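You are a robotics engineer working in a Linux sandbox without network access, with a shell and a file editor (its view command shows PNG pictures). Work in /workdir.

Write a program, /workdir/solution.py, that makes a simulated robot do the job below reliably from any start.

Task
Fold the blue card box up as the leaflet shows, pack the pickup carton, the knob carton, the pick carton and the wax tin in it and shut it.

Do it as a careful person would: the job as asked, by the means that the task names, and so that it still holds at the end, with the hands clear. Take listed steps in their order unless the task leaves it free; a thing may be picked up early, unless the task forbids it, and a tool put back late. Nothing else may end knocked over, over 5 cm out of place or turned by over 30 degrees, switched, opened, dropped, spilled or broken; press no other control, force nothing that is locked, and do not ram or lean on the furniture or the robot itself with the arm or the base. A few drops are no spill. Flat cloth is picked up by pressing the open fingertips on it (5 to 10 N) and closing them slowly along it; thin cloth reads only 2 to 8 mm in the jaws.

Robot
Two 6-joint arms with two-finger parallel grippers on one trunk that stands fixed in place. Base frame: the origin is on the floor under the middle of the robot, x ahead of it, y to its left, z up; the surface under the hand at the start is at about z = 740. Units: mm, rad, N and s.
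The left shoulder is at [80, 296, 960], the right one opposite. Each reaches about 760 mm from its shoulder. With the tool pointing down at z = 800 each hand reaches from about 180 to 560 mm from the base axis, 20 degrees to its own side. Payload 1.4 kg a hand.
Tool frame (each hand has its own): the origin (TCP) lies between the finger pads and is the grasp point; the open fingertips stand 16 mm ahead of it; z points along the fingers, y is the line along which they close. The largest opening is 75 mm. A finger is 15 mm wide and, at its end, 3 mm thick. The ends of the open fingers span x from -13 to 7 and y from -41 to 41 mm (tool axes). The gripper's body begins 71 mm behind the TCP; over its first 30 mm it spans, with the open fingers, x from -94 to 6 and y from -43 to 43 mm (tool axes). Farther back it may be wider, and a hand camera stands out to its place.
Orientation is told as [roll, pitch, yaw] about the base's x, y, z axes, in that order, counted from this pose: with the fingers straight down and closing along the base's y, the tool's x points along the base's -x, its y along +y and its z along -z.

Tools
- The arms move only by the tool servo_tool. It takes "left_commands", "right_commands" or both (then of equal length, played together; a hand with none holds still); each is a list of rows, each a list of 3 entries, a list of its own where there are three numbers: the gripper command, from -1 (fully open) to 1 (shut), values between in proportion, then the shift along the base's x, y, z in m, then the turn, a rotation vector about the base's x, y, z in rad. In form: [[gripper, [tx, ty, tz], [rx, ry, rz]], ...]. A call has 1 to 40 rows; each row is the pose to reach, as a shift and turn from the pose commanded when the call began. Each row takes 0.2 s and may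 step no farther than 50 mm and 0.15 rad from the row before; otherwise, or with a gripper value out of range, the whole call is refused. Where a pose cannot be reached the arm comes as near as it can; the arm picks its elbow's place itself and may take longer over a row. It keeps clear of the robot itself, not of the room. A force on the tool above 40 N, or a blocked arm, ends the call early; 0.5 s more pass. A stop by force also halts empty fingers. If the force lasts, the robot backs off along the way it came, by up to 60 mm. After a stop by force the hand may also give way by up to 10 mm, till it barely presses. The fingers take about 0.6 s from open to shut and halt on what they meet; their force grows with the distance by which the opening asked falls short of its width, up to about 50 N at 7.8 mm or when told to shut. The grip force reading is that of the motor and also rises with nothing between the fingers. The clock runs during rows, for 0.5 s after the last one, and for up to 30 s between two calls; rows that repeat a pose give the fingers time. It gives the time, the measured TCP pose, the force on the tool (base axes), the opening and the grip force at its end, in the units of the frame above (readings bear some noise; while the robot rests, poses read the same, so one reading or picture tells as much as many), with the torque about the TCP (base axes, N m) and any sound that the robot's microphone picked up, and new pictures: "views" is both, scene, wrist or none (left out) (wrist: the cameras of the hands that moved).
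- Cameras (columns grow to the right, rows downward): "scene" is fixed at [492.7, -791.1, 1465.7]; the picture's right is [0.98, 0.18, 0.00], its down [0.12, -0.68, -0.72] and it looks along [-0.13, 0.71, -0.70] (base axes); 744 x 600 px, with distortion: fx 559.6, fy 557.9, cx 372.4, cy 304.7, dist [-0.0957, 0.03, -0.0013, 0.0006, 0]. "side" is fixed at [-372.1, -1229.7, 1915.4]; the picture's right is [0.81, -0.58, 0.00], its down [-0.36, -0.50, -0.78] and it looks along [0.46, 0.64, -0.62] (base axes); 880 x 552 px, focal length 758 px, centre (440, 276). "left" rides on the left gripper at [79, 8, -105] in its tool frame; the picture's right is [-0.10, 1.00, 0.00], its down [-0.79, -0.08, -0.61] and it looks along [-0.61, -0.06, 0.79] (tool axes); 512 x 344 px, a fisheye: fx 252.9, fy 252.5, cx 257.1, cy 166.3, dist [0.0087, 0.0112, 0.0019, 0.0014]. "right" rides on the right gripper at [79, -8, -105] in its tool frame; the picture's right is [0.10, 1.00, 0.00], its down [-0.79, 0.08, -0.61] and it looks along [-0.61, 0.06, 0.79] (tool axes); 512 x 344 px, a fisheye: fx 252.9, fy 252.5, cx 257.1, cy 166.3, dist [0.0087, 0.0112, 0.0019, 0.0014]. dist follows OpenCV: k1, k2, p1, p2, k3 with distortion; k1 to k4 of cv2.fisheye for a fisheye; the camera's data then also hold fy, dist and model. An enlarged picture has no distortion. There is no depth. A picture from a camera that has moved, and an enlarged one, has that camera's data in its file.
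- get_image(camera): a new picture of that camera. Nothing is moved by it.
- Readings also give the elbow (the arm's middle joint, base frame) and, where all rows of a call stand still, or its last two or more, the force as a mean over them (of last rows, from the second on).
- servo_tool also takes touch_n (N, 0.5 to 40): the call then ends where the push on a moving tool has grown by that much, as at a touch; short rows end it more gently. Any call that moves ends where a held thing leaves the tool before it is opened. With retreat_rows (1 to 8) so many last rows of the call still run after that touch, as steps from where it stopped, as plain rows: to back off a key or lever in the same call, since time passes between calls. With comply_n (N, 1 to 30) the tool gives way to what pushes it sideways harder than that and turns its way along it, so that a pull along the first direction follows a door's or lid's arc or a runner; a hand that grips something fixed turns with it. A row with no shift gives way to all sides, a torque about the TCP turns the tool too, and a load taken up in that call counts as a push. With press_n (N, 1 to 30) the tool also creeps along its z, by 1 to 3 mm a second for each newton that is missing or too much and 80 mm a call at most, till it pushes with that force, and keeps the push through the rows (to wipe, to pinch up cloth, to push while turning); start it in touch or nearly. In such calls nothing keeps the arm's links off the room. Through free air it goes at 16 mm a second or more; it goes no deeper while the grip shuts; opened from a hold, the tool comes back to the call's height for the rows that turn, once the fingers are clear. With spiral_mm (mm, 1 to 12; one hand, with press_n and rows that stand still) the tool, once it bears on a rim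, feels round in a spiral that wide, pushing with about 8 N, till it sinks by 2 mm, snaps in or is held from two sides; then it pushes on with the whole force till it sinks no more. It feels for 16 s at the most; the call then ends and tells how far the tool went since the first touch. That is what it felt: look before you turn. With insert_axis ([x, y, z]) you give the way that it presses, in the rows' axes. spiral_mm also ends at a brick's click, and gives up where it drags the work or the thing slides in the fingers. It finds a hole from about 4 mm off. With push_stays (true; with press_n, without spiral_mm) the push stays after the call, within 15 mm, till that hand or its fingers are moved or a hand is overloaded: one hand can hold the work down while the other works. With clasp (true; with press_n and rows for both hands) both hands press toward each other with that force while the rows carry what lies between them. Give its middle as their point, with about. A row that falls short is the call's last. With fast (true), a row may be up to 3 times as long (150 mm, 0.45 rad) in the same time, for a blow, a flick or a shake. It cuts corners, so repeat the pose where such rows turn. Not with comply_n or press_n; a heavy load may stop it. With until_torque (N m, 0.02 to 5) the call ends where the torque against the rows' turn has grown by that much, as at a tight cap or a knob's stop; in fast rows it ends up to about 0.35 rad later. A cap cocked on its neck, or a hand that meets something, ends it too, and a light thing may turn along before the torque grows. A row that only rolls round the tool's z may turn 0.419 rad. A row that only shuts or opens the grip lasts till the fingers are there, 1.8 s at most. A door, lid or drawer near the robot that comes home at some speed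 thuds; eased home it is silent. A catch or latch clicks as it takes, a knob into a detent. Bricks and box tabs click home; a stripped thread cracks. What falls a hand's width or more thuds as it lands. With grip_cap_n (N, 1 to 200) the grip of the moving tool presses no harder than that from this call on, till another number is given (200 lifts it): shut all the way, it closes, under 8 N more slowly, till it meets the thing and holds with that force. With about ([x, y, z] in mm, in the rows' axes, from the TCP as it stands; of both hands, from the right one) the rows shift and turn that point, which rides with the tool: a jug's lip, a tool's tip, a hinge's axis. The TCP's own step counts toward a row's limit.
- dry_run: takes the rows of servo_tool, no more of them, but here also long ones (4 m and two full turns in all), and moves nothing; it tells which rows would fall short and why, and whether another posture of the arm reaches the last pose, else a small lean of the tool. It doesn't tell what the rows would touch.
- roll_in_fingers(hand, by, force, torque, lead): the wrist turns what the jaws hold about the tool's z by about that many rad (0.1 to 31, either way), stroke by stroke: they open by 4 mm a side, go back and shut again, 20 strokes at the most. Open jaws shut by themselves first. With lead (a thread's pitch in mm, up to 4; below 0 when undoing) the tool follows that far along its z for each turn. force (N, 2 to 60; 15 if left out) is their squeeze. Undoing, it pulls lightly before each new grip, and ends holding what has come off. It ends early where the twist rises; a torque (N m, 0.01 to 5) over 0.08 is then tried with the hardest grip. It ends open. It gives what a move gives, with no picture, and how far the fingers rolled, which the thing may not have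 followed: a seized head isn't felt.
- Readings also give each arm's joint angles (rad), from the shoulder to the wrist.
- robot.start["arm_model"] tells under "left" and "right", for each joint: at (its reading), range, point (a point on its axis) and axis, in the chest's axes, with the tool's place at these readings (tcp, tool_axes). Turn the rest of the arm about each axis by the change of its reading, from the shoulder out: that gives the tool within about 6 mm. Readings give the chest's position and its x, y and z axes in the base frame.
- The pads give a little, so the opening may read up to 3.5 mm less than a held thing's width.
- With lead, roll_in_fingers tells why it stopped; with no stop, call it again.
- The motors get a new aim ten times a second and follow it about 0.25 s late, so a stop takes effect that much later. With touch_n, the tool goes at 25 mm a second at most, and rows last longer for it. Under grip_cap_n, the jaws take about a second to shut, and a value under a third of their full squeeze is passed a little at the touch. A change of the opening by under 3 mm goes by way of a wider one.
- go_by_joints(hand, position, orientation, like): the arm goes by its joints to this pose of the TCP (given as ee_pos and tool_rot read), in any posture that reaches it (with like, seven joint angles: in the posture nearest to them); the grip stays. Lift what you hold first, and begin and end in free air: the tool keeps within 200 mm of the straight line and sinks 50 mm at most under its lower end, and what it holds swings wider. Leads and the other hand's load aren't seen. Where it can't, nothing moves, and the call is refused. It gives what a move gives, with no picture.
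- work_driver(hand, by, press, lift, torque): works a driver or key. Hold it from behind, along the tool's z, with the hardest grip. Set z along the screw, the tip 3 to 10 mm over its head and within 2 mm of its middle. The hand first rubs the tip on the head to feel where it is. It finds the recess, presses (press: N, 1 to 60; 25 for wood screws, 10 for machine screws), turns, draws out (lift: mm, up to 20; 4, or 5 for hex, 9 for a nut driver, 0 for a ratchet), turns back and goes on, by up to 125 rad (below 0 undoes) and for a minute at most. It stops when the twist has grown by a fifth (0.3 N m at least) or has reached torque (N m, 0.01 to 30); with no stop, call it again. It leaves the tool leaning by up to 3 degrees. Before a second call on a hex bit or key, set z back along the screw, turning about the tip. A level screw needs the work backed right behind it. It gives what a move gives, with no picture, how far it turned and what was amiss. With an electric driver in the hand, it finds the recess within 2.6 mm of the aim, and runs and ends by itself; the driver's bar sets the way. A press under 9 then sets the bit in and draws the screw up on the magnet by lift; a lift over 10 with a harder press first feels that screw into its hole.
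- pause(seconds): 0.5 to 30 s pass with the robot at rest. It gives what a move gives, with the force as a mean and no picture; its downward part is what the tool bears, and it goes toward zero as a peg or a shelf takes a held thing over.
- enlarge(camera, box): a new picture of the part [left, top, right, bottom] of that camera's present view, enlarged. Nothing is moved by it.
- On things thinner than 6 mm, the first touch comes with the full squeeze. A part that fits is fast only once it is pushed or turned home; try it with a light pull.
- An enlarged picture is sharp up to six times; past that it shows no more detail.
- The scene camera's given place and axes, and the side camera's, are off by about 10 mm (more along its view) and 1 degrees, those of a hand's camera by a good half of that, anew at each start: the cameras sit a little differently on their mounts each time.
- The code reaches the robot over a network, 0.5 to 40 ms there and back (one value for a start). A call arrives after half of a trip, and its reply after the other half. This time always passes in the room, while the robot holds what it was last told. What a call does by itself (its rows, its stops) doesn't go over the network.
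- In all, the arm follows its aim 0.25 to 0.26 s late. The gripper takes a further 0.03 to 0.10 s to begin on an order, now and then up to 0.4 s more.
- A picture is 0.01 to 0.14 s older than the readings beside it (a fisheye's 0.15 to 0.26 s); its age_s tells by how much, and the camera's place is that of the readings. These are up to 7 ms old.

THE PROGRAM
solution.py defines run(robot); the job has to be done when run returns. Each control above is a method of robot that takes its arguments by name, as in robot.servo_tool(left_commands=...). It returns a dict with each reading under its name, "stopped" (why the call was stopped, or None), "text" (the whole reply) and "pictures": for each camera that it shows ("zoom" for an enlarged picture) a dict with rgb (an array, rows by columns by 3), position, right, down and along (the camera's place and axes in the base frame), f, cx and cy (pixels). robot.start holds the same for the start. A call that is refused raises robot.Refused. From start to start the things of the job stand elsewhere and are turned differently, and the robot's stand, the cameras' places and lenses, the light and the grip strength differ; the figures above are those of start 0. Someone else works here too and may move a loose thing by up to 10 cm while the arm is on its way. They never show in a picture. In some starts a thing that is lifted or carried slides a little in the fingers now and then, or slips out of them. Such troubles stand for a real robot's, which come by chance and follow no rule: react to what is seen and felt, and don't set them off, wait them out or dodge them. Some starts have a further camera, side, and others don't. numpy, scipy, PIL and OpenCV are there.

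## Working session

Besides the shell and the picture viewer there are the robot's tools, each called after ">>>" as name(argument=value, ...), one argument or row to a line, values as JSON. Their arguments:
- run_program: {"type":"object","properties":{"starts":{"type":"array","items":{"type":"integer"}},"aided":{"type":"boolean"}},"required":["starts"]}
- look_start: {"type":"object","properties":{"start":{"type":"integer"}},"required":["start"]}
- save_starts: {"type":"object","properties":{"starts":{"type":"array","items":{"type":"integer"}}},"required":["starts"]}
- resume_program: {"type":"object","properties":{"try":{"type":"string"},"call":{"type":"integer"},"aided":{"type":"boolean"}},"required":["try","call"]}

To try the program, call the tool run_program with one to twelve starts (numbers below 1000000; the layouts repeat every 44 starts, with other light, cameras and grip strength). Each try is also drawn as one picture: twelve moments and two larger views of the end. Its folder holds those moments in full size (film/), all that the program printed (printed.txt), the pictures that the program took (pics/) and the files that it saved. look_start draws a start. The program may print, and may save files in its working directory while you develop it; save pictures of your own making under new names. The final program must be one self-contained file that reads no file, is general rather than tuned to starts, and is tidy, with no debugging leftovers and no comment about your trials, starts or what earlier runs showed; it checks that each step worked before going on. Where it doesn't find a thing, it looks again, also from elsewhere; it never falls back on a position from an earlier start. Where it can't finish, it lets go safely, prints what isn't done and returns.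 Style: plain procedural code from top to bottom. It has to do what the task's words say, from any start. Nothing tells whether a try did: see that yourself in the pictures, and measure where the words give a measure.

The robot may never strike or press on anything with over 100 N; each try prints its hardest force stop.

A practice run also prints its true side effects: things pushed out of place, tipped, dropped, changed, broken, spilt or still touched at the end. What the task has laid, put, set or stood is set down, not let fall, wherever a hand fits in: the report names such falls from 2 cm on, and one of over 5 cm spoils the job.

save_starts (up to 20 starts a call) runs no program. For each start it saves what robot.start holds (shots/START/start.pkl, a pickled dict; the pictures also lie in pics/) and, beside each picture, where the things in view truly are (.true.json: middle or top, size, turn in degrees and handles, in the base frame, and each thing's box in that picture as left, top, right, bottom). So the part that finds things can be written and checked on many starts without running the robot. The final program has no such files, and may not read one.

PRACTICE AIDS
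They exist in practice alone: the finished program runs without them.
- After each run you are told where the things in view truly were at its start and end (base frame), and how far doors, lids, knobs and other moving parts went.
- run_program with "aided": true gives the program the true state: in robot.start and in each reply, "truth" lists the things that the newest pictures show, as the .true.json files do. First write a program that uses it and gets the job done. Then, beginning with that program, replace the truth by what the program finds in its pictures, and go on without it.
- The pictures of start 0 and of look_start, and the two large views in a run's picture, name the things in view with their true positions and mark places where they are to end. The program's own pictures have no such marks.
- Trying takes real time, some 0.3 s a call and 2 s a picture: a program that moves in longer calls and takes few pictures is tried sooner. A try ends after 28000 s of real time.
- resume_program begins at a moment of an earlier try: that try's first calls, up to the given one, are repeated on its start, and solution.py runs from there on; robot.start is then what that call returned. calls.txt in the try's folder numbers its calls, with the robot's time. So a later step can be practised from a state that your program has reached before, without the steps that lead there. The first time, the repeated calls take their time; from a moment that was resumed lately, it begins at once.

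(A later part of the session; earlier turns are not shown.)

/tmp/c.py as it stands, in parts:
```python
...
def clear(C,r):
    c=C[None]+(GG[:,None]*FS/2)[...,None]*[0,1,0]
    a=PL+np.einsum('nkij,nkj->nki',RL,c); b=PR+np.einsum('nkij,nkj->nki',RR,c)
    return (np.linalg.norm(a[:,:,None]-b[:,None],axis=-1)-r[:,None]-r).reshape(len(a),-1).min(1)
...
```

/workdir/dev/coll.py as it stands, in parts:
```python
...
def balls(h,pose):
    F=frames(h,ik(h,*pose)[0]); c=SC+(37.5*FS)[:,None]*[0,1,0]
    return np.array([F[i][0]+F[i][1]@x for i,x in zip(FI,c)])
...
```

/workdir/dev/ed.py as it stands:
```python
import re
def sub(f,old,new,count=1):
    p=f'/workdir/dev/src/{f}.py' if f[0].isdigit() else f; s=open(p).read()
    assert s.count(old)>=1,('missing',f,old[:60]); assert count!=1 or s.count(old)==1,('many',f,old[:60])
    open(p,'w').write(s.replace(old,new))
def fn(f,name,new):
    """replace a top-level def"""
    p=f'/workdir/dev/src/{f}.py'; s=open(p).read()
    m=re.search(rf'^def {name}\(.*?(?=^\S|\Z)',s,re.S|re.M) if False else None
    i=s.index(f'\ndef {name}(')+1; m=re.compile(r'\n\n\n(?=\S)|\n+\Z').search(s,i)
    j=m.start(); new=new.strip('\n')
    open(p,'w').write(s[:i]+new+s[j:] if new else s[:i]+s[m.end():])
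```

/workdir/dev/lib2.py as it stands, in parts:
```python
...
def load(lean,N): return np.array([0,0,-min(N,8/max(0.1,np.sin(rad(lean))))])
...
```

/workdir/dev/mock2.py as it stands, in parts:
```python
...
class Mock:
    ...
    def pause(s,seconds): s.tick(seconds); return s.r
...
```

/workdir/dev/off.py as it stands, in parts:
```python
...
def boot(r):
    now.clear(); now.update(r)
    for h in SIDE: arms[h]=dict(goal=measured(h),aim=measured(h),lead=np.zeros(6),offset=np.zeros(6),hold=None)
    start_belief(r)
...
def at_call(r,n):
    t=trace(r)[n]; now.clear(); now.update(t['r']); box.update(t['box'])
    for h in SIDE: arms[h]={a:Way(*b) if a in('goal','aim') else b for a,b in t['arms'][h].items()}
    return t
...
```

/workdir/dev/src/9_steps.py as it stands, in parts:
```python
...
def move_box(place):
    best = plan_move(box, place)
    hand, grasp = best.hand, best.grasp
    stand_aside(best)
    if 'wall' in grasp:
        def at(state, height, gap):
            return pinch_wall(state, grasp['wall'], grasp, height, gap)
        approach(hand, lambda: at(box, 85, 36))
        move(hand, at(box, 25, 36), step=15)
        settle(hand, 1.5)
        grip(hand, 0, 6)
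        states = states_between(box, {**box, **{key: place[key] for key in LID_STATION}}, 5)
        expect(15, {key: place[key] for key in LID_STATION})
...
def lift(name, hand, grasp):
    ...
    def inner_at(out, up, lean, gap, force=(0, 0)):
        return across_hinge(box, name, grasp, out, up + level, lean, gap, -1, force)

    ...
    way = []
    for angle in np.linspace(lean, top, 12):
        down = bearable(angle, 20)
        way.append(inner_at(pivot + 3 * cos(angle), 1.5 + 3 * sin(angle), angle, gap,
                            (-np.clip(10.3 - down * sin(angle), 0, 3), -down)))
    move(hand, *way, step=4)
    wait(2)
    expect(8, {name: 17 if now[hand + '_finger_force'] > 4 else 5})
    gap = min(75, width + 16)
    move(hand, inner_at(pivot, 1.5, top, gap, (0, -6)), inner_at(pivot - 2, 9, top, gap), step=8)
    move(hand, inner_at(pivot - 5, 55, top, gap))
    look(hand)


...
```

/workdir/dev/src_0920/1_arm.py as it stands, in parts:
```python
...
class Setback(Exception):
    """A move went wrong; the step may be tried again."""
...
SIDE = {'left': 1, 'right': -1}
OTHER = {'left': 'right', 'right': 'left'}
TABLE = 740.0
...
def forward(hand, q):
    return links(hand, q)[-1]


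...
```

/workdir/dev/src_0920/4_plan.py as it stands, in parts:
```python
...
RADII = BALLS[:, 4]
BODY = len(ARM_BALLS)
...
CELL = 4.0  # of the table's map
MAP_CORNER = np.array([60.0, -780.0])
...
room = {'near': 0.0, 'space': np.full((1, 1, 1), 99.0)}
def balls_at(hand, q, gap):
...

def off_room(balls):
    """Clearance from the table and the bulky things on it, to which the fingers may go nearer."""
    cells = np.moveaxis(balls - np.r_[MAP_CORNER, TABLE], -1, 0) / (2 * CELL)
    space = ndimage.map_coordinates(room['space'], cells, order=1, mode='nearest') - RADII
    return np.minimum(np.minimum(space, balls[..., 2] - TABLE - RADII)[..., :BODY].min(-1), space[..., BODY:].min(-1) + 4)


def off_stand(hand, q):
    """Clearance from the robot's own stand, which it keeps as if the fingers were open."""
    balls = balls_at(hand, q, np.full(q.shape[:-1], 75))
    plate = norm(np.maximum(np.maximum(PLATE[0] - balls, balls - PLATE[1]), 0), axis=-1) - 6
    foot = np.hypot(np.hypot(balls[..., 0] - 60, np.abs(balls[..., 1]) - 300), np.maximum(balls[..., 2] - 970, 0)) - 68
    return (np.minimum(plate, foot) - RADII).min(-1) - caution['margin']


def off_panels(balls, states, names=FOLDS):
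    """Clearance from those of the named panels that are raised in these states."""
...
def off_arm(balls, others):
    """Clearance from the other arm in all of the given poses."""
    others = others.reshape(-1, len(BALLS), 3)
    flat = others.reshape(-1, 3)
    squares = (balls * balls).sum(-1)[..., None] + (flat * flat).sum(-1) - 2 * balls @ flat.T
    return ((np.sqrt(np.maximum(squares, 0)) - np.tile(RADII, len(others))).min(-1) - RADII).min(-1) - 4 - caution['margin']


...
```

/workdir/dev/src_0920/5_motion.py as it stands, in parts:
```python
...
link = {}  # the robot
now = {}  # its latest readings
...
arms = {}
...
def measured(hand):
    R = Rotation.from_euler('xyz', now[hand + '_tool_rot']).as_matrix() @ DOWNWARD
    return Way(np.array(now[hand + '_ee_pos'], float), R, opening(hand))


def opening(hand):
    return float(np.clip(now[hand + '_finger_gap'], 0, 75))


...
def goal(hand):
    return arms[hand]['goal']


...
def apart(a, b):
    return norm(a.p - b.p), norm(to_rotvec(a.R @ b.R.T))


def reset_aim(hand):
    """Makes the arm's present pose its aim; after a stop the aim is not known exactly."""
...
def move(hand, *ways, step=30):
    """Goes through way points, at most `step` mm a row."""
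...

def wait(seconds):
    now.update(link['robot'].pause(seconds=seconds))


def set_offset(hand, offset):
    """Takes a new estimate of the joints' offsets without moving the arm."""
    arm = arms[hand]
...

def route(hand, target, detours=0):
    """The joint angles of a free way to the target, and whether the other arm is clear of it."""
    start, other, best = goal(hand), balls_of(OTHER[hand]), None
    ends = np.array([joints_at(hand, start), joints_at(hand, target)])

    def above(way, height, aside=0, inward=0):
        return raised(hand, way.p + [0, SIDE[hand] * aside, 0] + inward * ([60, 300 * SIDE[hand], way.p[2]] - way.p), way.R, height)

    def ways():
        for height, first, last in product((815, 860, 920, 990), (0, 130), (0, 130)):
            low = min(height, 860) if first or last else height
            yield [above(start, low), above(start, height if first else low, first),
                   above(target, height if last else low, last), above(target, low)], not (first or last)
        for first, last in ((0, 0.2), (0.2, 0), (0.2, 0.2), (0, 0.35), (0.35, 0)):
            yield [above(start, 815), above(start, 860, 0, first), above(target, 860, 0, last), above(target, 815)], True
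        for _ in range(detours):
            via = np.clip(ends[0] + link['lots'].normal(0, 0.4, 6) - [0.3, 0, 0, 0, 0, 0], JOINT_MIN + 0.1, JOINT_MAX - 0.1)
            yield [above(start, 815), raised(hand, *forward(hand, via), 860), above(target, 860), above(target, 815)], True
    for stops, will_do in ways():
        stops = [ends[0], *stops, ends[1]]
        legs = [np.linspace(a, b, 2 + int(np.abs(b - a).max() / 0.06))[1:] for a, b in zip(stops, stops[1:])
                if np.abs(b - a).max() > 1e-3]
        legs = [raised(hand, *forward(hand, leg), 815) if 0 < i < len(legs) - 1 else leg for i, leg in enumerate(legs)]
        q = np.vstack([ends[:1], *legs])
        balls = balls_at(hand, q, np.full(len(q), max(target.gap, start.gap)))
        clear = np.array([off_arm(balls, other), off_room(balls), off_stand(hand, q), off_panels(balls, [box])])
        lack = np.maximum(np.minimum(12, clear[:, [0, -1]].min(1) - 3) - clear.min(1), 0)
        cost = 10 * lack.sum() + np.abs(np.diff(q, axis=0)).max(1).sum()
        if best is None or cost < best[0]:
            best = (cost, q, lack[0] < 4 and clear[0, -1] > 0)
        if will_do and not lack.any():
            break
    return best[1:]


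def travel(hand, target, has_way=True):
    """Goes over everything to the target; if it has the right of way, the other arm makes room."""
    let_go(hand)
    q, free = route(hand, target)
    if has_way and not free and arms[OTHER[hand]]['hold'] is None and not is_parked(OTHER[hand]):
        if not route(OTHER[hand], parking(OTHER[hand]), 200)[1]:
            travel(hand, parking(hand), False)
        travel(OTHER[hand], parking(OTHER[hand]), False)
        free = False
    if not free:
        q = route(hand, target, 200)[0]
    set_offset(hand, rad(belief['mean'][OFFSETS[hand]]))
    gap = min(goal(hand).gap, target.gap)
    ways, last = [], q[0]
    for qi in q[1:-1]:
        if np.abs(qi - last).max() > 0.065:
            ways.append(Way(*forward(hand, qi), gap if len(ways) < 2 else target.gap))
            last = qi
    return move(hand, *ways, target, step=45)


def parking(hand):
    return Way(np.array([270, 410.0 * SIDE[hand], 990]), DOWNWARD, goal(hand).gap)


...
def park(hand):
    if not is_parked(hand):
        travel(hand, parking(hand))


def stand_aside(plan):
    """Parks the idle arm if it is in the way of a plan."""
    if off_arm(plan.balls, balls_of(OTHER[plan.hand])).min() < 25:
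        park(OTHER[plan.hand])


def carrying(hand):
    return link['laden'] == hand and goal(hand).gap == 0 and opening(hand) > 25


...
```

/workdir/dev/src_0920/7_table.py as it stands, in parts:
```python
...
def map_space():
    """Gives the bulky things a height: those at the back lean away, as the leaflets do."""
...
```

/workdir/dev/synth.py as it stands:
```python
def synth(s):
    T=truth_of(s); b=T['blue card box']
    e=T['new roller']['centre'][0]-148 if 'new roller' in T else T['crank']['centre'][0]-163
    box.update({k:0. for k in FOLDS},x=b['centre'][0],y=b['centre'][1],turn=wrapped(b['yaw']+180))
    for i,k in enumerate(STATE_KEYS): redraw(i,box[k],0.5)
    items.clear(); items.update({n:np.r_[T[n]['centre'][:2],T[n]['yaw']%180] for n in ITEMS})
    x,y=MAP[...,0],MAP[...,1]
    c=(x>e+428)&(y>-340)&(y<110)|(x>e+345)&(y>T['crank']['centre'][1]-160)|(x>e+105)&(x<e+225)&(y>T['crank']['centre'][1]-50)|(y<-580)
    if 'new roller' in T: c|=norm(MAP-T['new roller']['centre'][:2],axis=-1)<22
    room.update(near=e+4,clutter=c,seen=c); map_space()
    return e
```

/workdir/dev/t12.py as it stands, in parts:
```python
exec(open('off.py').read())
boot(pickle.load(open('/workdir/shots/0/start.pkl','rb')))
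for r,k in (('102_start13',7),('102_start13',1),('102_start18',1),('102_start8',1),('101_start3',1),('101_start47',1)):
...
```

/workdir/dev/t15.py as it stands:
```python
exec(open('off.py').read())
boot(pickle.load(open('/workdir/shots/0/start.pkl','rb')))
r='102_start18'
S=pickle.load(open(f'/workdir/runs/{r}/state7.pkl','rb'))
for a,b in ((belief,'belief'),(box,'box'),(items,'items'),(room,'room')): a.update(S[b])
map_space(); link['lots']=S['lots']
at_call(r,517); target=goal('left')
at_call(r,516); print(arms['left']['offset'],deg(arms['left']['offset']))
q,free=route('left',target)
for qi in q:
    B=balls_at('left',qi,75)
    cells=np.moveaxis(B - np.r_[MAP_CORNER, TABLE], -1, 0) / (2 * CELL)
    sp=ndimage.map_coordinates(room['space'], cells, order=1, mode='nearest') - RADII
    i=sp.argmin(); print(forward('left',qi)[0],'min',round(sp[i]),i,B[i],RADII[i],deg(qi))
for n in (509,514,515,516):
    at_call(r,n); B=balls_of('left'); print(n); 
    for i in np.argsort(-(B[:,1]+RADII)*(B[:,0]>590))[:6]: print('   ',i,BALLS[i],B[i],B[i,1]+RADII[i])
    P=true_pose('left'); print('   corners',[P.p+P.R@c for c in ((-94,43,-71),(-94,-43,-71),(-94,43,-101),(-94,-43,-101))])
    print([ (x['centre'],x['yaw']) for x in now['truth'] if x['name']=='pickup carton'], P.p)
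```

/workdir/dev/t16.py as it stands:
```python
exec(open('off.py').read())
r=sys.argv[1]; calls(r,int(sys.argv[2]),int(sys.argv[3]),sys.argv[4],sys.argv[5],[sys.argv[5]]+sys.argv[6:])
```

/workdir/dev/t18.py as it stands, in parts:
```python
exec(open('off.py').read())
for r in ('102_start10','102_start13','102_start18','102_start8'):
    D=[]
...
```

```bash
cd /workdir/dev; cat > /tmp/e.py <<'E'
exec(open('ed.py').read())
fn('5_motion','wait','''def wait(seconds):
    now.update(link['robot'].pause(seconds=seconds))
    if now['stopped']:
        for hand in SIDE:
            reset_aim(hand)
        raise Setback(now['stopped'])''')
sub('5_motion','''    """The joint angles of a free way to the target, and whether the other arm is clear of it."""''','''    """The joint angles of the best way to the target, whether the other arm is clear of it, and whether all is."""''')
sub('5_motion','''        for first, last in ((0, 0.2), (0.2, 0), (0.2, 0.2), (0, 0.35), (0.35, 0)):
            yield [above(start, 815), above(start, 860, 0, first), above(target, 860, 0, last), above(target, 815)], True
''','''        for aside, (first, last) in product((0, -250), ((0, 0.2), (0.2, 0), (0.2, 0.2), (0, 0.35), (0.35, 0))):
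            yield [above(start, 815), above(start, 860, aside * first, first),
                   above(target, 860, aside * last, last), above(target, 815)], True
''')
sub('5_motion','''            best = (cost, q, lack[0] < 4 and clear[0, -1] > 0)''','''            best = (cost, q, lack[0] < 4 and clear[0, -1] > 0, lack.max() < 4)''')
sub('5_motion','''    q, free = route(hand, target)
    if has_way and not free and''','''    q, passes, free = route(hand, target)
    if has_way and not passes and''')
sub('5_motion','''    if not free:
        q = route(hand, target, 200)[0]''','''    if not (passes and free):
        q = route(hand, target, 200)[0]''')
sub('5_motion','''        travel(OTHER[hand], parking(OTHER[hand]), False)
        free = False
''','''        travel(OTHER[hand], parking(OTHER[hand]), False)
''')
sub('5_motion','''    return move(hand, *ways, target, step=45)
''','''    move(hand, *ways, target, step=45)
    if apart(arms[hand]['aim'], measured(hand))[0] > 35:
        reset_aim(hand)
        raise Setback('the arm is not where it was sent')
''')
sub('9_steps','''    hand, grasp = best.hand, best.grasp
    stand_aside(best)
    if 'wall' in grasp:''','''    hand, grasp = best.hand, best.grasp
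    park(OTHER[hand])
    if 'wall' in grasp:''')
E
python3 /tmp/e.py; grep -n "= travel\|if travel\|not travel\|return travel" src/*; sed -i 's/q,free=route/q,_,free=route/' t15.py; python3 t15.py | head -24;  grep -v " item " ../runs/102_start13/log.txt | sed 's/np.float64(\([-0-9]*\)[.0-9e-]*)/\1/g; s/hand: //; s/  */ /g' | awk '/== 1/{p=1} /== 3/{p=0} p' | grep -v "crease\|hold_down" | cut -c1-170
```

```text
[ 0.  0. -0.  0.  0. -0.] [ 0.4  0.4 -0.6  1.2  0.4 -1.5]
[686.8 142.5 840.4] min 7 48 [685.9 209.4 881.9] 12.0 [  9.2  62.9  52.9  17.   65.1 -21.3]
[687.1 142.4 855.1] min 7 48 [686.2 209.3 896.6] 12.0 [  9.2  62.   51.2  19.6  65.1 -21.3]
[686.8 142.5 869.9] min 7 48 [685.9 209.4 911.3] 12.0 [  9.2  61.2  49.4  22.1  65.1 -21.3]
[677.6 157.3 869.4] min -2 48 [678.9 223.1 912.6] 12.0 [  7.9  58.9  52.8  23.3  64.1 -24.5]
[667.6 171.6 869.1] min -4 48 [671.  236.3 913.8] 12.0 [  6.7  56.7  56.1  24.5  63.1 -27.6]
[656.7 185.4 868.9] min -11 42 [672.3 231.8 889.9] 6.5 [  5.4  54.4  59.4  25.6  62.  -30.8]
[645.  198.6 868.9] min -15 39 [668.8 234.5 876.6] 4.5 [  4.1  52.2  62.7  26.8  61.  -34. ]
[632.7 211.2 868.9] min -17 36 [663.5 237.7 864.6] 3.0 [  2.9  49.9  66.1  27.9  60.  -37.2]
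[619.6 223.1 868.9] min -9 36 [651.1 248.8 864.7] 3.0 [  1.6  47.7  69.4  29.1  59.  -40.3]
[605.9 234.3 869.1] min 8 37 [643.1 252.2 873. ] 3.0 [  0.3  45.4  72.7  30.2  58.  -43.5]
[591.6 244.7 869.2] min 19 38 [634.3 254.3 881.2] 3.0 [ -0.9  43.2  76.1  31.4  57.  -46.7]
[576.8 254.4 869.4] min 32 38 [619.8 262.8 881.1] 3.0 [ -2.2  40.9  79.4  32.6  56.  -49.9]
[561.5 263.3 869.7] min 45 38 [604.8 270.5 881. ] 3.0 [ -3.4  38.7  82.7  33.7  55.  -53. ]
[545.7 271.4 869.9] min 59 38 [589.3 277.4 881. ] 3.0 [ -4.7  36.4  86.   34.9  54.  -56.2]
[529.5 278.6 870.2] min 71 13 [455.9 405.5 905.8] 15.0 [ -6.   34.2  89.4  36.   53.  -59.4]
[513.  285.  870.4] min 71 13 [442.8 413.8 906.1] 15.0 [ -7.2  31.9  92.7  37.2  51.9 -62.5]
[496.3 290.5 870.6] min 71 13 [429.4 421.1 906. ] 15.0 [ -8.5  29.7  96.   38.3  50.9 -65.7]
[479.3 295.2 870.8] min 70 13 [415.6 427.6 905.5] 15.0 [ -9.7  27.4  99.3  39.5  49.9 -68.9]
[462.1 299.  871. ] min 60 36 [498.8 315.9 865. ] 3.0 [-11.   25.2 102.7  40.7  48.9 -72.1]
[444.8 301.8 871.2] min 52 36 [481.9 317.9 865. ] 3.0 [-12.3  22.9 106.   41.8  47.9 -75.2]
[427.5 303.8 871.2] min 47 36 [464.9 319.1 864.9] 3.0 [-13.5  20.7 109.3  43.   46.9 -78.4]
[410.1 305.  871.3] min 47 36 [447.8 319.4 864.9] 3.0 [-14.8  18.4 112.7  44.1  45.9 -81.6]
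[392.8 305.2 871.3] min 47 36 [430.8 318.9 864.8] 3.0 [-16.   16.2 116.   45.3  44.9 -84.8]
 30 63 == 1 the side walls cpu 10
 30 63 choose_place -> 0 (421 -249 -11) 2s
 30 63 choose_place -> 0 (421 -249 -11) 0s
 30 63 fold side- 86 157 164 (375 -120 2)
 30 63 choose_place -> 0 (421 -249 -11) 2s
 30 63 put_aside pickup carton .
 30 63 plan_aside -> P(22 {left, yaw: 180, roll: 0, pitch: 0, ahead: -2, aside: 3, width: 46} None) [488. 176. -75.] 0s
 30 63 pick_up pickup carton {left, yaw: 180, roll: 0, pitch: 0, ahead: -2, aside: 3, width: 46}
 32 78 look#15l ok 35/43 421(-7) -249(-4) -11(-1)
 38 85 put_down {left, yaw: 180, roll: 0, pitch: 0, ahead: -2, aside: 3, width: 46} . 0
 40 88 look#16l ok 0/0 421(-7) -249(-4) -11(-1)
 48 98 look#17l ok 0/0 421(-7) -249(-4) -11(-1)
 48 98 make_room -> P(14 {right, flip: 1, along: 35, pitch: 3} None) 5s
 48 98 lift side- right {right, flip: 1, along: 35, pitch: 3}
 50 103 look#18r ok 60/60 421(-7) -249(-4) -11(-1)
 65 122 look#19r ok 36/37 418(-12) -248(-4) -11(-1) S-=15/14
 65 122 bend side- 157 (375 -120 2)
 65 122 choose_place -> 0 (418 -248 -11) 3s
 65 122 make_room -> P(12 {right, flip: 1, along: -45, pitch: -12} (0, 50)) 5s
 68 136 look#20l BAD 14/37 418(-12) -248(-4) -11(-1)
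 70 141 look#21r ok 98/99 423(-7) -250(-6) -11(-1)
 72 144 look#22l BAD 12/36 423(-7) -250(-6) -11(-1)
 78 152 look#23r ok 52/54 423(-8) -251(-6) -11(-1)
 89 164 overbend 6 calls 7N true 124
 93 173 look#24r BAD 7/83 423(-27) -251(-11) -11(-9) S-=92?/68 FE-=-20?/-0 BE-=-20?/-0
 95 178 look#25l ok 80/81 440(-10) -244(-4) -3(-1) S-=69/68 FE-=-0/-0 BE-=-20?/-0
 95 178 bend side- 164 (375 -120 2)
 95 178 choose_place -> 0 (440 -244 -3) 2s
 95 178 make_room -> P(12 {right, flip: 1, along: -45, pitch: -12} (0, 50)) 3s
 97 187 look#26l BAD 4/31 440(-10) -244(-4) -3(-1) BE-=-20?/-0
 99 190 look#27r ok 68/79 443(-7) -245(-5) -3(-1) BE-=-20?/-0
 101 192 look#28l BAD 13/35 443(-7) -245(-5) -3(-1) BE-=-20?/-0
 105 198 look#29r ok 66/67 444(-7) -246(-6) -3(-1) BE-=1/-0
 121 214 overbend 11 calls 18N true 161
 125 224 look#30r ok 94/97 443(-7) -244(-5) -3(-1) S-=95/95 FE-=-41/-43 BE-=-43/-43
 125 224 fold side+ 86 157 164 (375 -120 2)
 125 224 choose_place -> 1 (390 -170 2) 3s
 125 224 move_box (390 -170 2)
 128 236 look#31r ok 96/100 443(-7) -244(-5) -3(-1)
 136 246 look#32r ok 87/98 385(-14) -175(-7) 1(-2) S-=94/90
 136 246 make_room -> P(14 {right, flip: 1, along: 0, pitch: 3} None) 4s
 136 246 lift side+ right {right, flip: 1, along: 0, pitch: 3}
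 139 258 look#33r ok 73/76 388(-11) -174(-6) 2(-1) S-=94/90
 156 281 look#34r BAD 1/41 388(-10) -174(-5) 2(-1) S+=5?/15 S-=94/90
 158 289 look#35r ok 105/105 389(-9) -173(-4) 2(-1) S+=14/15 S-=94/90
 158 289 bend side+ 157 (375 -120 2)
 158 289 choose_place -> 0 (389 -173 2) 1s
 158 289 make_room -> P(12 {right, flip: 1, along: 0, pitch: 12} (-60, 110)) 1s
 161 298 look#36l ok 71/82 389(-9) -174(-5) 1(-2)
 167 308 look#37r ok 80/82 389(-9) -173(-4) 2(-1)
 181 322 overbend 9 calls 14N true 141
 185 332 look#38r ok 83/95 388(-6) -174(-3) 0(-1) S+=85/84 FE+=-20?/-2 BE+=-20?/-2
 185 332 bend side+ 164 (375 -120 2)
 185 332 choose_place -> 0 (388 -174 0) 3s
 185 332 make_room -> P(12 {right, flip: 1, along: 0, pitch: 12} (20, 110)) 6s
 187 341 look#39l ok 55/56 388(-6) -175(-4) 0(-1) FE+=-1/-2 BE+=-20?/-2
 191 347 look#40r ok 82/91 388(-6) -175(-4) -0(-1) BE+=-20?/-2
 206 362 overbend 10 calls 18N true 148
 210 372 look#41r ok 89/93 388(-6) -176(-5) -0(-1) S+=91/90 FE+=-20?/-18 BE+=-20?/-19
 210 372 == 2 the front ears cpu 50
 210 372 choose_place -> 1 (375 -120 -8) 13s
 210 372 put_aside wax tin .
 210 372 plan_aside -> P(20 {left, yaw: 310, roll: 0, pitch: 0, ahead: -2, aside: 0, width: 47} None) [316. 236. -75.] 0s
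 210 372 pick_up wax tin {left, yaw: 310, roll: 0, pitch: 0, ahead: -2, aside: 0, width: 47}
 212 390 look#42l ok 49/53 387(-7) -176(-5) -0(-1) FE+=-20?/-18 BE+=-20?/-19
 217 397 put_down {left, yaw: 310, roll: 0, pitch: 0, ahead: -2, aside: 0, width: 47} . 0
 219 401 look#43l ok 0/0 387(-7) -176(-5) -0(-1) FE+=-20?/-18 BE+=-20?/-19
 227 410 look#44l ok 0/0 387(-7) -176(-5) -0(-1) FE+=-20?/-18 BE+=-20?/-19
 227 410 move_box (375 -120 -8)
 230 421 look#45r ok 93/96 387(-7) -176(-5) 0(-1) FE+=-18 BE+=-20?
 237 431 look#46r ok 95/98 374(-7) -120(-3) -8(-1) BE+=-20?
 237 431 make_room -> P(12 {left, pitch: -6} (0, -50)) 16s
 237 431 choose_place -> 0 (374 -120 -8) 0s
 237 431 make_room -> P(19 {right, flip: 1, along: -18, pitch: -3} None) 0s
 237 431 lift inner right {right, flip: 1, along: -18, pitch: -3}
 239 439 look#47r ok 65/69 374(-7) -121(-4) -9(-2) BE+=-17
 257 462 look#48r ok 22/24 375(-6) -121(-1) -9(-1) IW=17?/14
 259 468 look#49r ok 109/110 375(-6) -121(-1) -9(-1) IW=16
 259 468 fold front ear+ 78 145 158 (375 -120 2)
 259 468 bend front ear+ 145 (375 -120 2)
 259 468 choose_place -> 0 (375 -121 -9) 0s
 259 468 put_aside knob carton .
 259 468 plan_aside -> P(16 {left, yaw: 90, roll: 0, pitch: 12, ahead: -3, aside: 0, width: 56} None) [ 292. 356. -105.] 0s
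 259 468 pick_up knob carton {left, yaw: 90, roll: 0, pitch: 12, ahead: -3, aside: 0, width: 56}
 261 473 look#50l ok 16/19 375(-6) -122(-2) -9(-1)
 266 480 put_down {left, yaw: 90, roll: 0, pitch: 12, ahead: -3, aside: 0, width: 56} . 0
 268 484 look#51l ok 0/0 375(-6) -122(-2) -9(-1)
 276 492 look#52l ok 0/0 375(-6) -122(-2) -9(-1)
 276 492 make_room -> P(18 {left, yaw: 0, lean: 20, pitch: -30} (0, -50)) 1s
 278 496 look#53r ok 105/108 375(-6) -123(-3) -9(-1)
 282 504 look#54l ok 55/61 374(-7) -124(-4) -9(-1)
 293 524 look#55l ok 56/60 374(-7) -125(-5) -8(-0) S+=83/79 FE+=83/83
 293 524 fold front ear- 78 145 158 (375 -120 2)
 293 524 bend front ear- 145 (375 -120 2)
 293 524 choose_place -> 0 (374 -125 -8) 0s
 293 524 make_room -> P(13 {left, yaw: 0, lean: 20, pitch: 0} (0, -50)) 1s
 295 528 look#56r ok 106/112 374(-7) -124(-4) -9(-1)
 299 534 look#57l ok 79/81 374(-7) -126(-6) -9(-1)
 310 555 look#58l ok 117/128 375(-6) -125(-5) -8(-0) S+=83/79 S-=85/85 FE-=86/86
```

```bash
cd /workdir/dev; grep -v " item " ../runs/102_start8/log.txt | sed 's/np.float64(\([-0-9]*\)[.0-9e-]*)/\1/g; s/hand: //; s/  */ /g' | awk '$1>=95 && $1<=160' | grep -v "crease\|hold_down" | cut -c1-170; python3 t16.py 102_start8 108 125 right side- | sed 's/  */ /g'
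```

```text
 101 189 overbend 10 calls 18N true 155
 105 199 look#22r ok 68/81 408(-11) -100(-9) -3(-1) S+=93/94 FE+=-20?/-39 BE+=-20?/-37
 105 199 fold side- 86 157 164 (375 -120 2)
 105 199 choose_place -> 0 (408 -100 -3) 3s
 105 199 make_room -> P(7 {right, flip: 1, along: 35, pitch: -3} None) 5s
 106 211 lift side- right {right, flip: 1, along: 35, pitch: -3}
 109 221 look#23r ok 66/70 407(-12) -99(-8) -3(-1) FE+=-38 BE+=-20?
 123 240 STOP stopped in row 3 (right hand): the force on the tool passed its limit at 40 N (the readings are from after the stop); the commande
 125 243 !! Setback stopped in row 3 (right hand): the force on the tool passed its limit at 40 N (the readings are from after the stop); the commande
 125 243 back_off
 132 255 look#24r ok 112/113 406(-14) -100(-9) -3(-1) BE+=-20? S-=16/15
 132 255 bend side- 157 (375 -120 2)
 132 255 choose_place -> 0 (406 -100 -3) 6s
 132 255 make_room -> P(12 {right, flip: 1, along: -45, pitch: -12} (-20, 110)) 12s
 135 275 look#25l ok 80/82 406(-14) -100(-9) -3(-1) BE+=-20?/-37
 141 285 look#26r ok 80/83 408(-12) -99(-8) -3(-1) BE+=-20?
 159 303 overbend 13 calls 21N true 150
108 r 3 goal [35. 27.4 46.6] g72 load [0. 0. 0.] err [ 0.2 -1.3 1.5] rot [-0.1 0.1 0.3] gap 72.4 ff 0.1 F [-0.2 0.2 3.2] S-=0 
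109 r 1 goal [35. 27.4 46.6] g72 load [0. 0. 0.] err [ 0.4 -1. 1.3] rot [-0.1 0.1 0.4] gap 72.4 ff 0.1 F [-0.5 -1.4 1.8] S-=0 
110 r 2 goal [35. 27.4 7.6] g72 load [0. 0. 0.] err [-0.8 0.8 -0.3] rot [0. 0.3 0.2] gap 72.4 ff 0.2 F [-1.8 0.8 3.5] S-=0 
111 r 7 goal [35. 27.4 0.1] g72 load [ 0. 0. -11.] err [-0.5 2.4 1.6] rot [0.3 0.3 0.2] gap 72.1 ff 0.1 F [ 3.6 -3.5 10.4] S-=0 
112 r 2 goal [35. 27.4 0.8] g72 load [ 0. 0. -16.] err [-0.6 2.6 0.5] rot [ 0.4 -0. 0.2] gap 72.1 ff 0.0 F [ 2.8 -2.9 14. ] S-=0 
113 r 1 goal [35. 26.9 1.2] g69 load [ 0. 0. -16.] err [-1. 4.1 -0.3] rot [0.7 0.1 0.2] gap 69.1 ff 0.0 F [ 1.6 -0.8 14. ] S-=0 
114 r 1 goal [35. 26.4 1.2] g65 load [ 0. 0. -16.] err [-1.6 4.1 -0.2] rot [0.7 0.1 0.1] gap 65.3 ff 0.6 F [ 0.1 -0.5 14.4] S-=0 
115 r 1 goal [35. 25.9 1.1] g62 load [ 0. 0. -16.] err [-1.8 4.4 -0.3] rot [ 0.7 0. -0. ] gap 62.6 ff 2.6 F [-0.9 2.2 14.2] S-=0 
116 r 1 goal [35. 25.4 1.2] g59 load [ 0. 0. -16.] err [-1.3 4.8 -0.4] rot [ 1. 0. -0.1] gap 59.1 ff 2.1 F [ 2.6 -1.8 15.6] S-=0 
117 r 1 goal [35. 25.9 1.1] g55 load [ 0. 0. -16.] err [-1.1 4.9 -0.4] rot [ 0.9 -0.1 -0. ] gap 56.2 ff 7.5 F [ 1.5 -0.3 14.3] S-=-0 
118 r 1 goal [35. 27.6 0.8] g52 load [ 0. 0. -16.] err [-1.2 4.3 0. ] rot [ 0.7 -0.1 0.1] gap 53.7 ff 8.2 F [ 0.6 -0.3 14.7] S-=0 
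119 r 1 goal [35. 29.3 0.5] g48 load [ 0. 0. -16.] err [-0.3 3.9 0.4] rot [ 0.4 -0.1 0.1] gap 50.0 ff 5.8 F [ 1.6 -0.1 15.8] S-=1 
120 r 1 goal [35. 30.8 0.5] g45 load [ 0. 0. -16.] err [-0.2 2.5 0.5] rot [ 0.4 -0.1 0.1] gap 49.4 ff 26.4 F [ 2.6 -1.1 15.4] S-=1 
121 r 13 goal [35. 21.6 18.2] g45 load [ -0. -2.3 -13.3] err [-2.6 -1.1 0.1] rot [-0.9 0.6 0.7] gap 46.7 ff 8.3 F [-2.4 8.3 13.5] S-=39 
122 r pause goal [35. 21.6 18.2] g45 load [ -0. -2.3 -13.3] err [-2.6 -1.3 0.1] rot [-0.9 0.5 0.6] gap 46.7 ff 8.1 F [-3.6 7.5 13.5] S-=39 
123 r 5 goal [35. 26.9 31.1] g70 load [0. 0. 0.] err [-1.2 0. -5.4] rot [ 1. 0.7 -0.5] gap 56.7 ff 0.0 F [ 0.4 -0.2 1.6] S-=15 stopped in row 3 (right hand): the force
124 r go_by_joints goal [35. 26.9 31.1] g70 load [0. 0. 0.] err [-0.4 -1.8 -6.6] rot [ 0.6 0.2 -0.3] gap 56.7 ff 0.0 F [-1.9 2.8 0.7] S-=15 
125 r go_by_joints goal [35. 26.9 31.1] g70 load [0. 0. 0.] err [-0.1 -1.5 -6.2] rot [ 0.6 0.3 -0.3] gap 56.7 ff 0.1 F [-0.8 0.4 -0.6] S-=15 
```

```bash
cd /workdir/dev; cat > /tmp/e.py <<'E'
exec(open('ed.py').read())
sub('9_steps','''    gap = min(75, width + 16)
    move(hand, inner_at(pivot, 1.5, top, gap, (0, -6)), inner_at(pivot - 2, 9, top, gap), step=8)
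''','''    eased, gap = inner_at(pivot, 1.5, top, gap + 13, (0, -5)), min(75, width + 16)
    move(hand, eased, inner_at(pivot - 2, 9, top, gap), step=5)
''')
E
python3 /tmp/e.py; cat > t15.py <<'E'
exec(open('off.py').read())
boot(pickle.load(open('/workdir/shots/0/start.pkl','rb')))
r='102_start18'
S=pickle.load(open(f'/workdir/runs/{r}/state7.pkl','rb'))
for a,b in ((belief,'belief'),(box,'box'),(items,'items'),(room,'room')): a.update(S[b])
map_space(); link['lots']=S['lots']
at_call(r,517); target=goal('left')
at_call(r,516)
src=open('src/5_motion.py').read(); src=src[src.index('def route'):src.index('def travel')]
exec(src.replace("        if best is None or cost","        print(clear.min(1),clear.argmin(1),len(q),clear[:,0],clear[:,-1],lack,round(cost,1))\n        if best is None or cost"))
q,_,free=route('left',target)
E
python3 t15.py
```

```text
[464.8   6.6  44.4  99. ] [ 0  1 26  0] 27 [464.8  12.   64.2  99. ] [546.6  72.4  44.4  99. ] [0.  2.4 0.  0. ] 25.2
[464.8 -27.8  44.4  99. ] [ 0 18 37  0] 38 [464.8  12.   64.2  99. ] [546.6  72.4  44.4  99. ] [ 0.  36.8  0.   0. ] 369.7
[464.8 -49.9  44.4  99. ] [ 0  4 30  0] 31 [464.8  12.   64.2  99. ] [546.6  72.4  44.4  99. ] [ 0.  58.9  0.   0. ] 590.4
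[464.8 -49.9  44.4  99. ] [ 0  4 38  0] 39 [464.8  12.   64.2  99. ] [546.6  72.4  44.4  99. ] [ 0.  58.9  0.   0. ] 590.9
[463.1  12.   42.3  99. ] [ 2  0 28  0] 32 [464.8  12.   64.2  99. ] [546.6  72.4  44.4  99. ] [0. 0. 0. 0.] 1.8
```

```bash
cd /workdir/dev; cat > /tmp/e.py <<'E'
exec(open('ed.py').read())
fn('4_plan','off_room','''def off_bulky(points):
    cells = np.moveaxis(points - np.r_[MAP_CORNER, TABLE], -1, 0) / (2 * CELL)
    return ndimage.map_coordinates(room['space'], cells, order=1, mode='nearest')


def off_room(balls):
    """Clearance from the table and the bulky things on it, to which the fingers may go nearer."""
    space = off_bulky(balls) - RADII
    return np.minimum(np.minimum(space, balls[..., 2] - TABLE - RADII)[..., :BODY].min(-1), space[..., BODY:].min(-1) + 4)''')
sub('5_motion','''        balls = balls_at(hand, q, np.full(len(q), max(target.gap, start.gap)))
        clear = np.array([off_arm(balls, other), off_room(balls), off_stand(hand, q), off_panels(balls, [box])])
''','''        balls = balls_at(hand, q, np.full(len(q), max(target.gap, opening(hand))))
        laden = off_bulky(forward(hand, q)[0]) - 50 * carrying(hand)
        clear = np.array([off_arm(balls, other), off_room(balls), laden, off_stand(hand, q), off_panels(balls, [box])])
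''')
E
python3 /tmp/e.py; sed -i "s/^at_call(r,516)$/at_call(r,516); link['laden']='left'/" t15.py; cat >> t15.py <<'E'
for qi in q[:12]:
    B=balls_at('left',qi,45); print(forward('left',qi)[0],off_room(B).round(),off_bulky(forward('left',qi)[0][None]))
E
python3 t15.py | tail -22; grep -n "laden" mock2.py t*.py | head
```

```text
[462.3 -61.8 -96.7  44.4  99. ] [ 0  4  4 38  0] 39 [462.3  12.   35.5  64.2  99. ] [546.6  55.1  32.2  44.4  99. ] [  0.   70.8 108.7   0.    0. ] 1796.8
[459.7   8.4 -19.3  42.3  99. ] [ 2  7  7 28  0] 32 [462.3  12.   35.5  64.2  99. ] [546.6  55.1  32.2  44.4  99. ] [ 0.   0.6 31.3  0.   0. ] 321.7
[459.7 -27.7 -60.3  42.3  99. ] [ 2  6  6 38  0] 42 [462.3  12.   35.5  64.2  99. ] [546.6  55.1  32.2  44.4  99. ] [ 0.  36.7 72.3  0.   0. ] 1092.3
[459.7 -48.6 -80.5  42.3  99. ] [ 2  6  6 32  0] 36 [462.3  12.   35.5  64.2  99. ] [546.6  55.1  32.2  44.4  99. ] [ 0.  57.6 92.5  0.   0. ] 1503.6
[459.7 -48.6 -80.5  42.3  99. ] [ 2  6  6 39  0] 43 [462.3  12.   35.5  64.2  99. ] [546.6  55.1  32.2  44.4  99. ] [ 0.  57.6 92.5  0.   0. ] 1503.9
[459.6  12.    3.8  39.8  99. ] [ 5  0 10 33  0] 42 [462.3  12.   35.5  64.2  99. ] [546.6  55.1  32.2  44.4  99. ] [0.  0.  8.2 0.  0. ] 84.6
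[459.7 -25.2 -55.5  42.3  99. ] [ 2  6  6 40  0] 44 [462.3  12.   35.5  64.2  99. ] [546.6  55.1  32.2  44.4  99. ] [ 0.  34.2 67.5  0.   0. ] 1019.5
[459.7 -29.3 -62.3  42.3  99. ] [ 2  7  7 38  0] 42 [462.3  12.   35.5  64.2  99. ] [546.6  55.1  32.2  44.4  99. ] [ 0.  38.3 74.3  0.   0. ] 1128.3
[459.7 -29.3 -62.3  42.3  99. ] [ 2  7  7 43  0] 47 [462.3  12.   35.5  64.2  99. ] [546.6  55.1  32.2  44.4  99. ] [ 0.  38.3 74.3  0.   0. ] 1128.6
[458.1  12.   31.7  38.8  99. ] [ 4  0 44 33  0] 46 [462.3  12.   35.5  64.2  99. ] [546.6  55.1  32.2  44.4  99. ] [0. 0. 0. 0. 0.] 2.6
[686.8 142.5 840.4] 12.0 [85.5]
[687.4 142.4 859.1] 17.0 [85.6]
[687.  142.4 877.8] 23.0 [85.6]
[685.7 142.7 896.7] 29.0 [85.3]
[683.5 143.  915.5] 36.0 [85.4]
[680.3 143.5 934.2] 46.0 [86.]
[676.2 144.2 952.8] 56.0 [88.2]
[671.2 145.  971.3] 65.0 [93.4]
[665.2 146.  989.5] 74.0 [99.9]
[655.6 160.9 990.8] 69.0 [94.2]
[645.2 175.2 992.2] 67.0 [91.7]
[633.9 189.  993.5] 69.0 [91.9]
t15.py:8:at_call(r,516); link['laden']='left'
t8.py:2:link['lots']=np.random.default_rng(0); link['laden']=None
```

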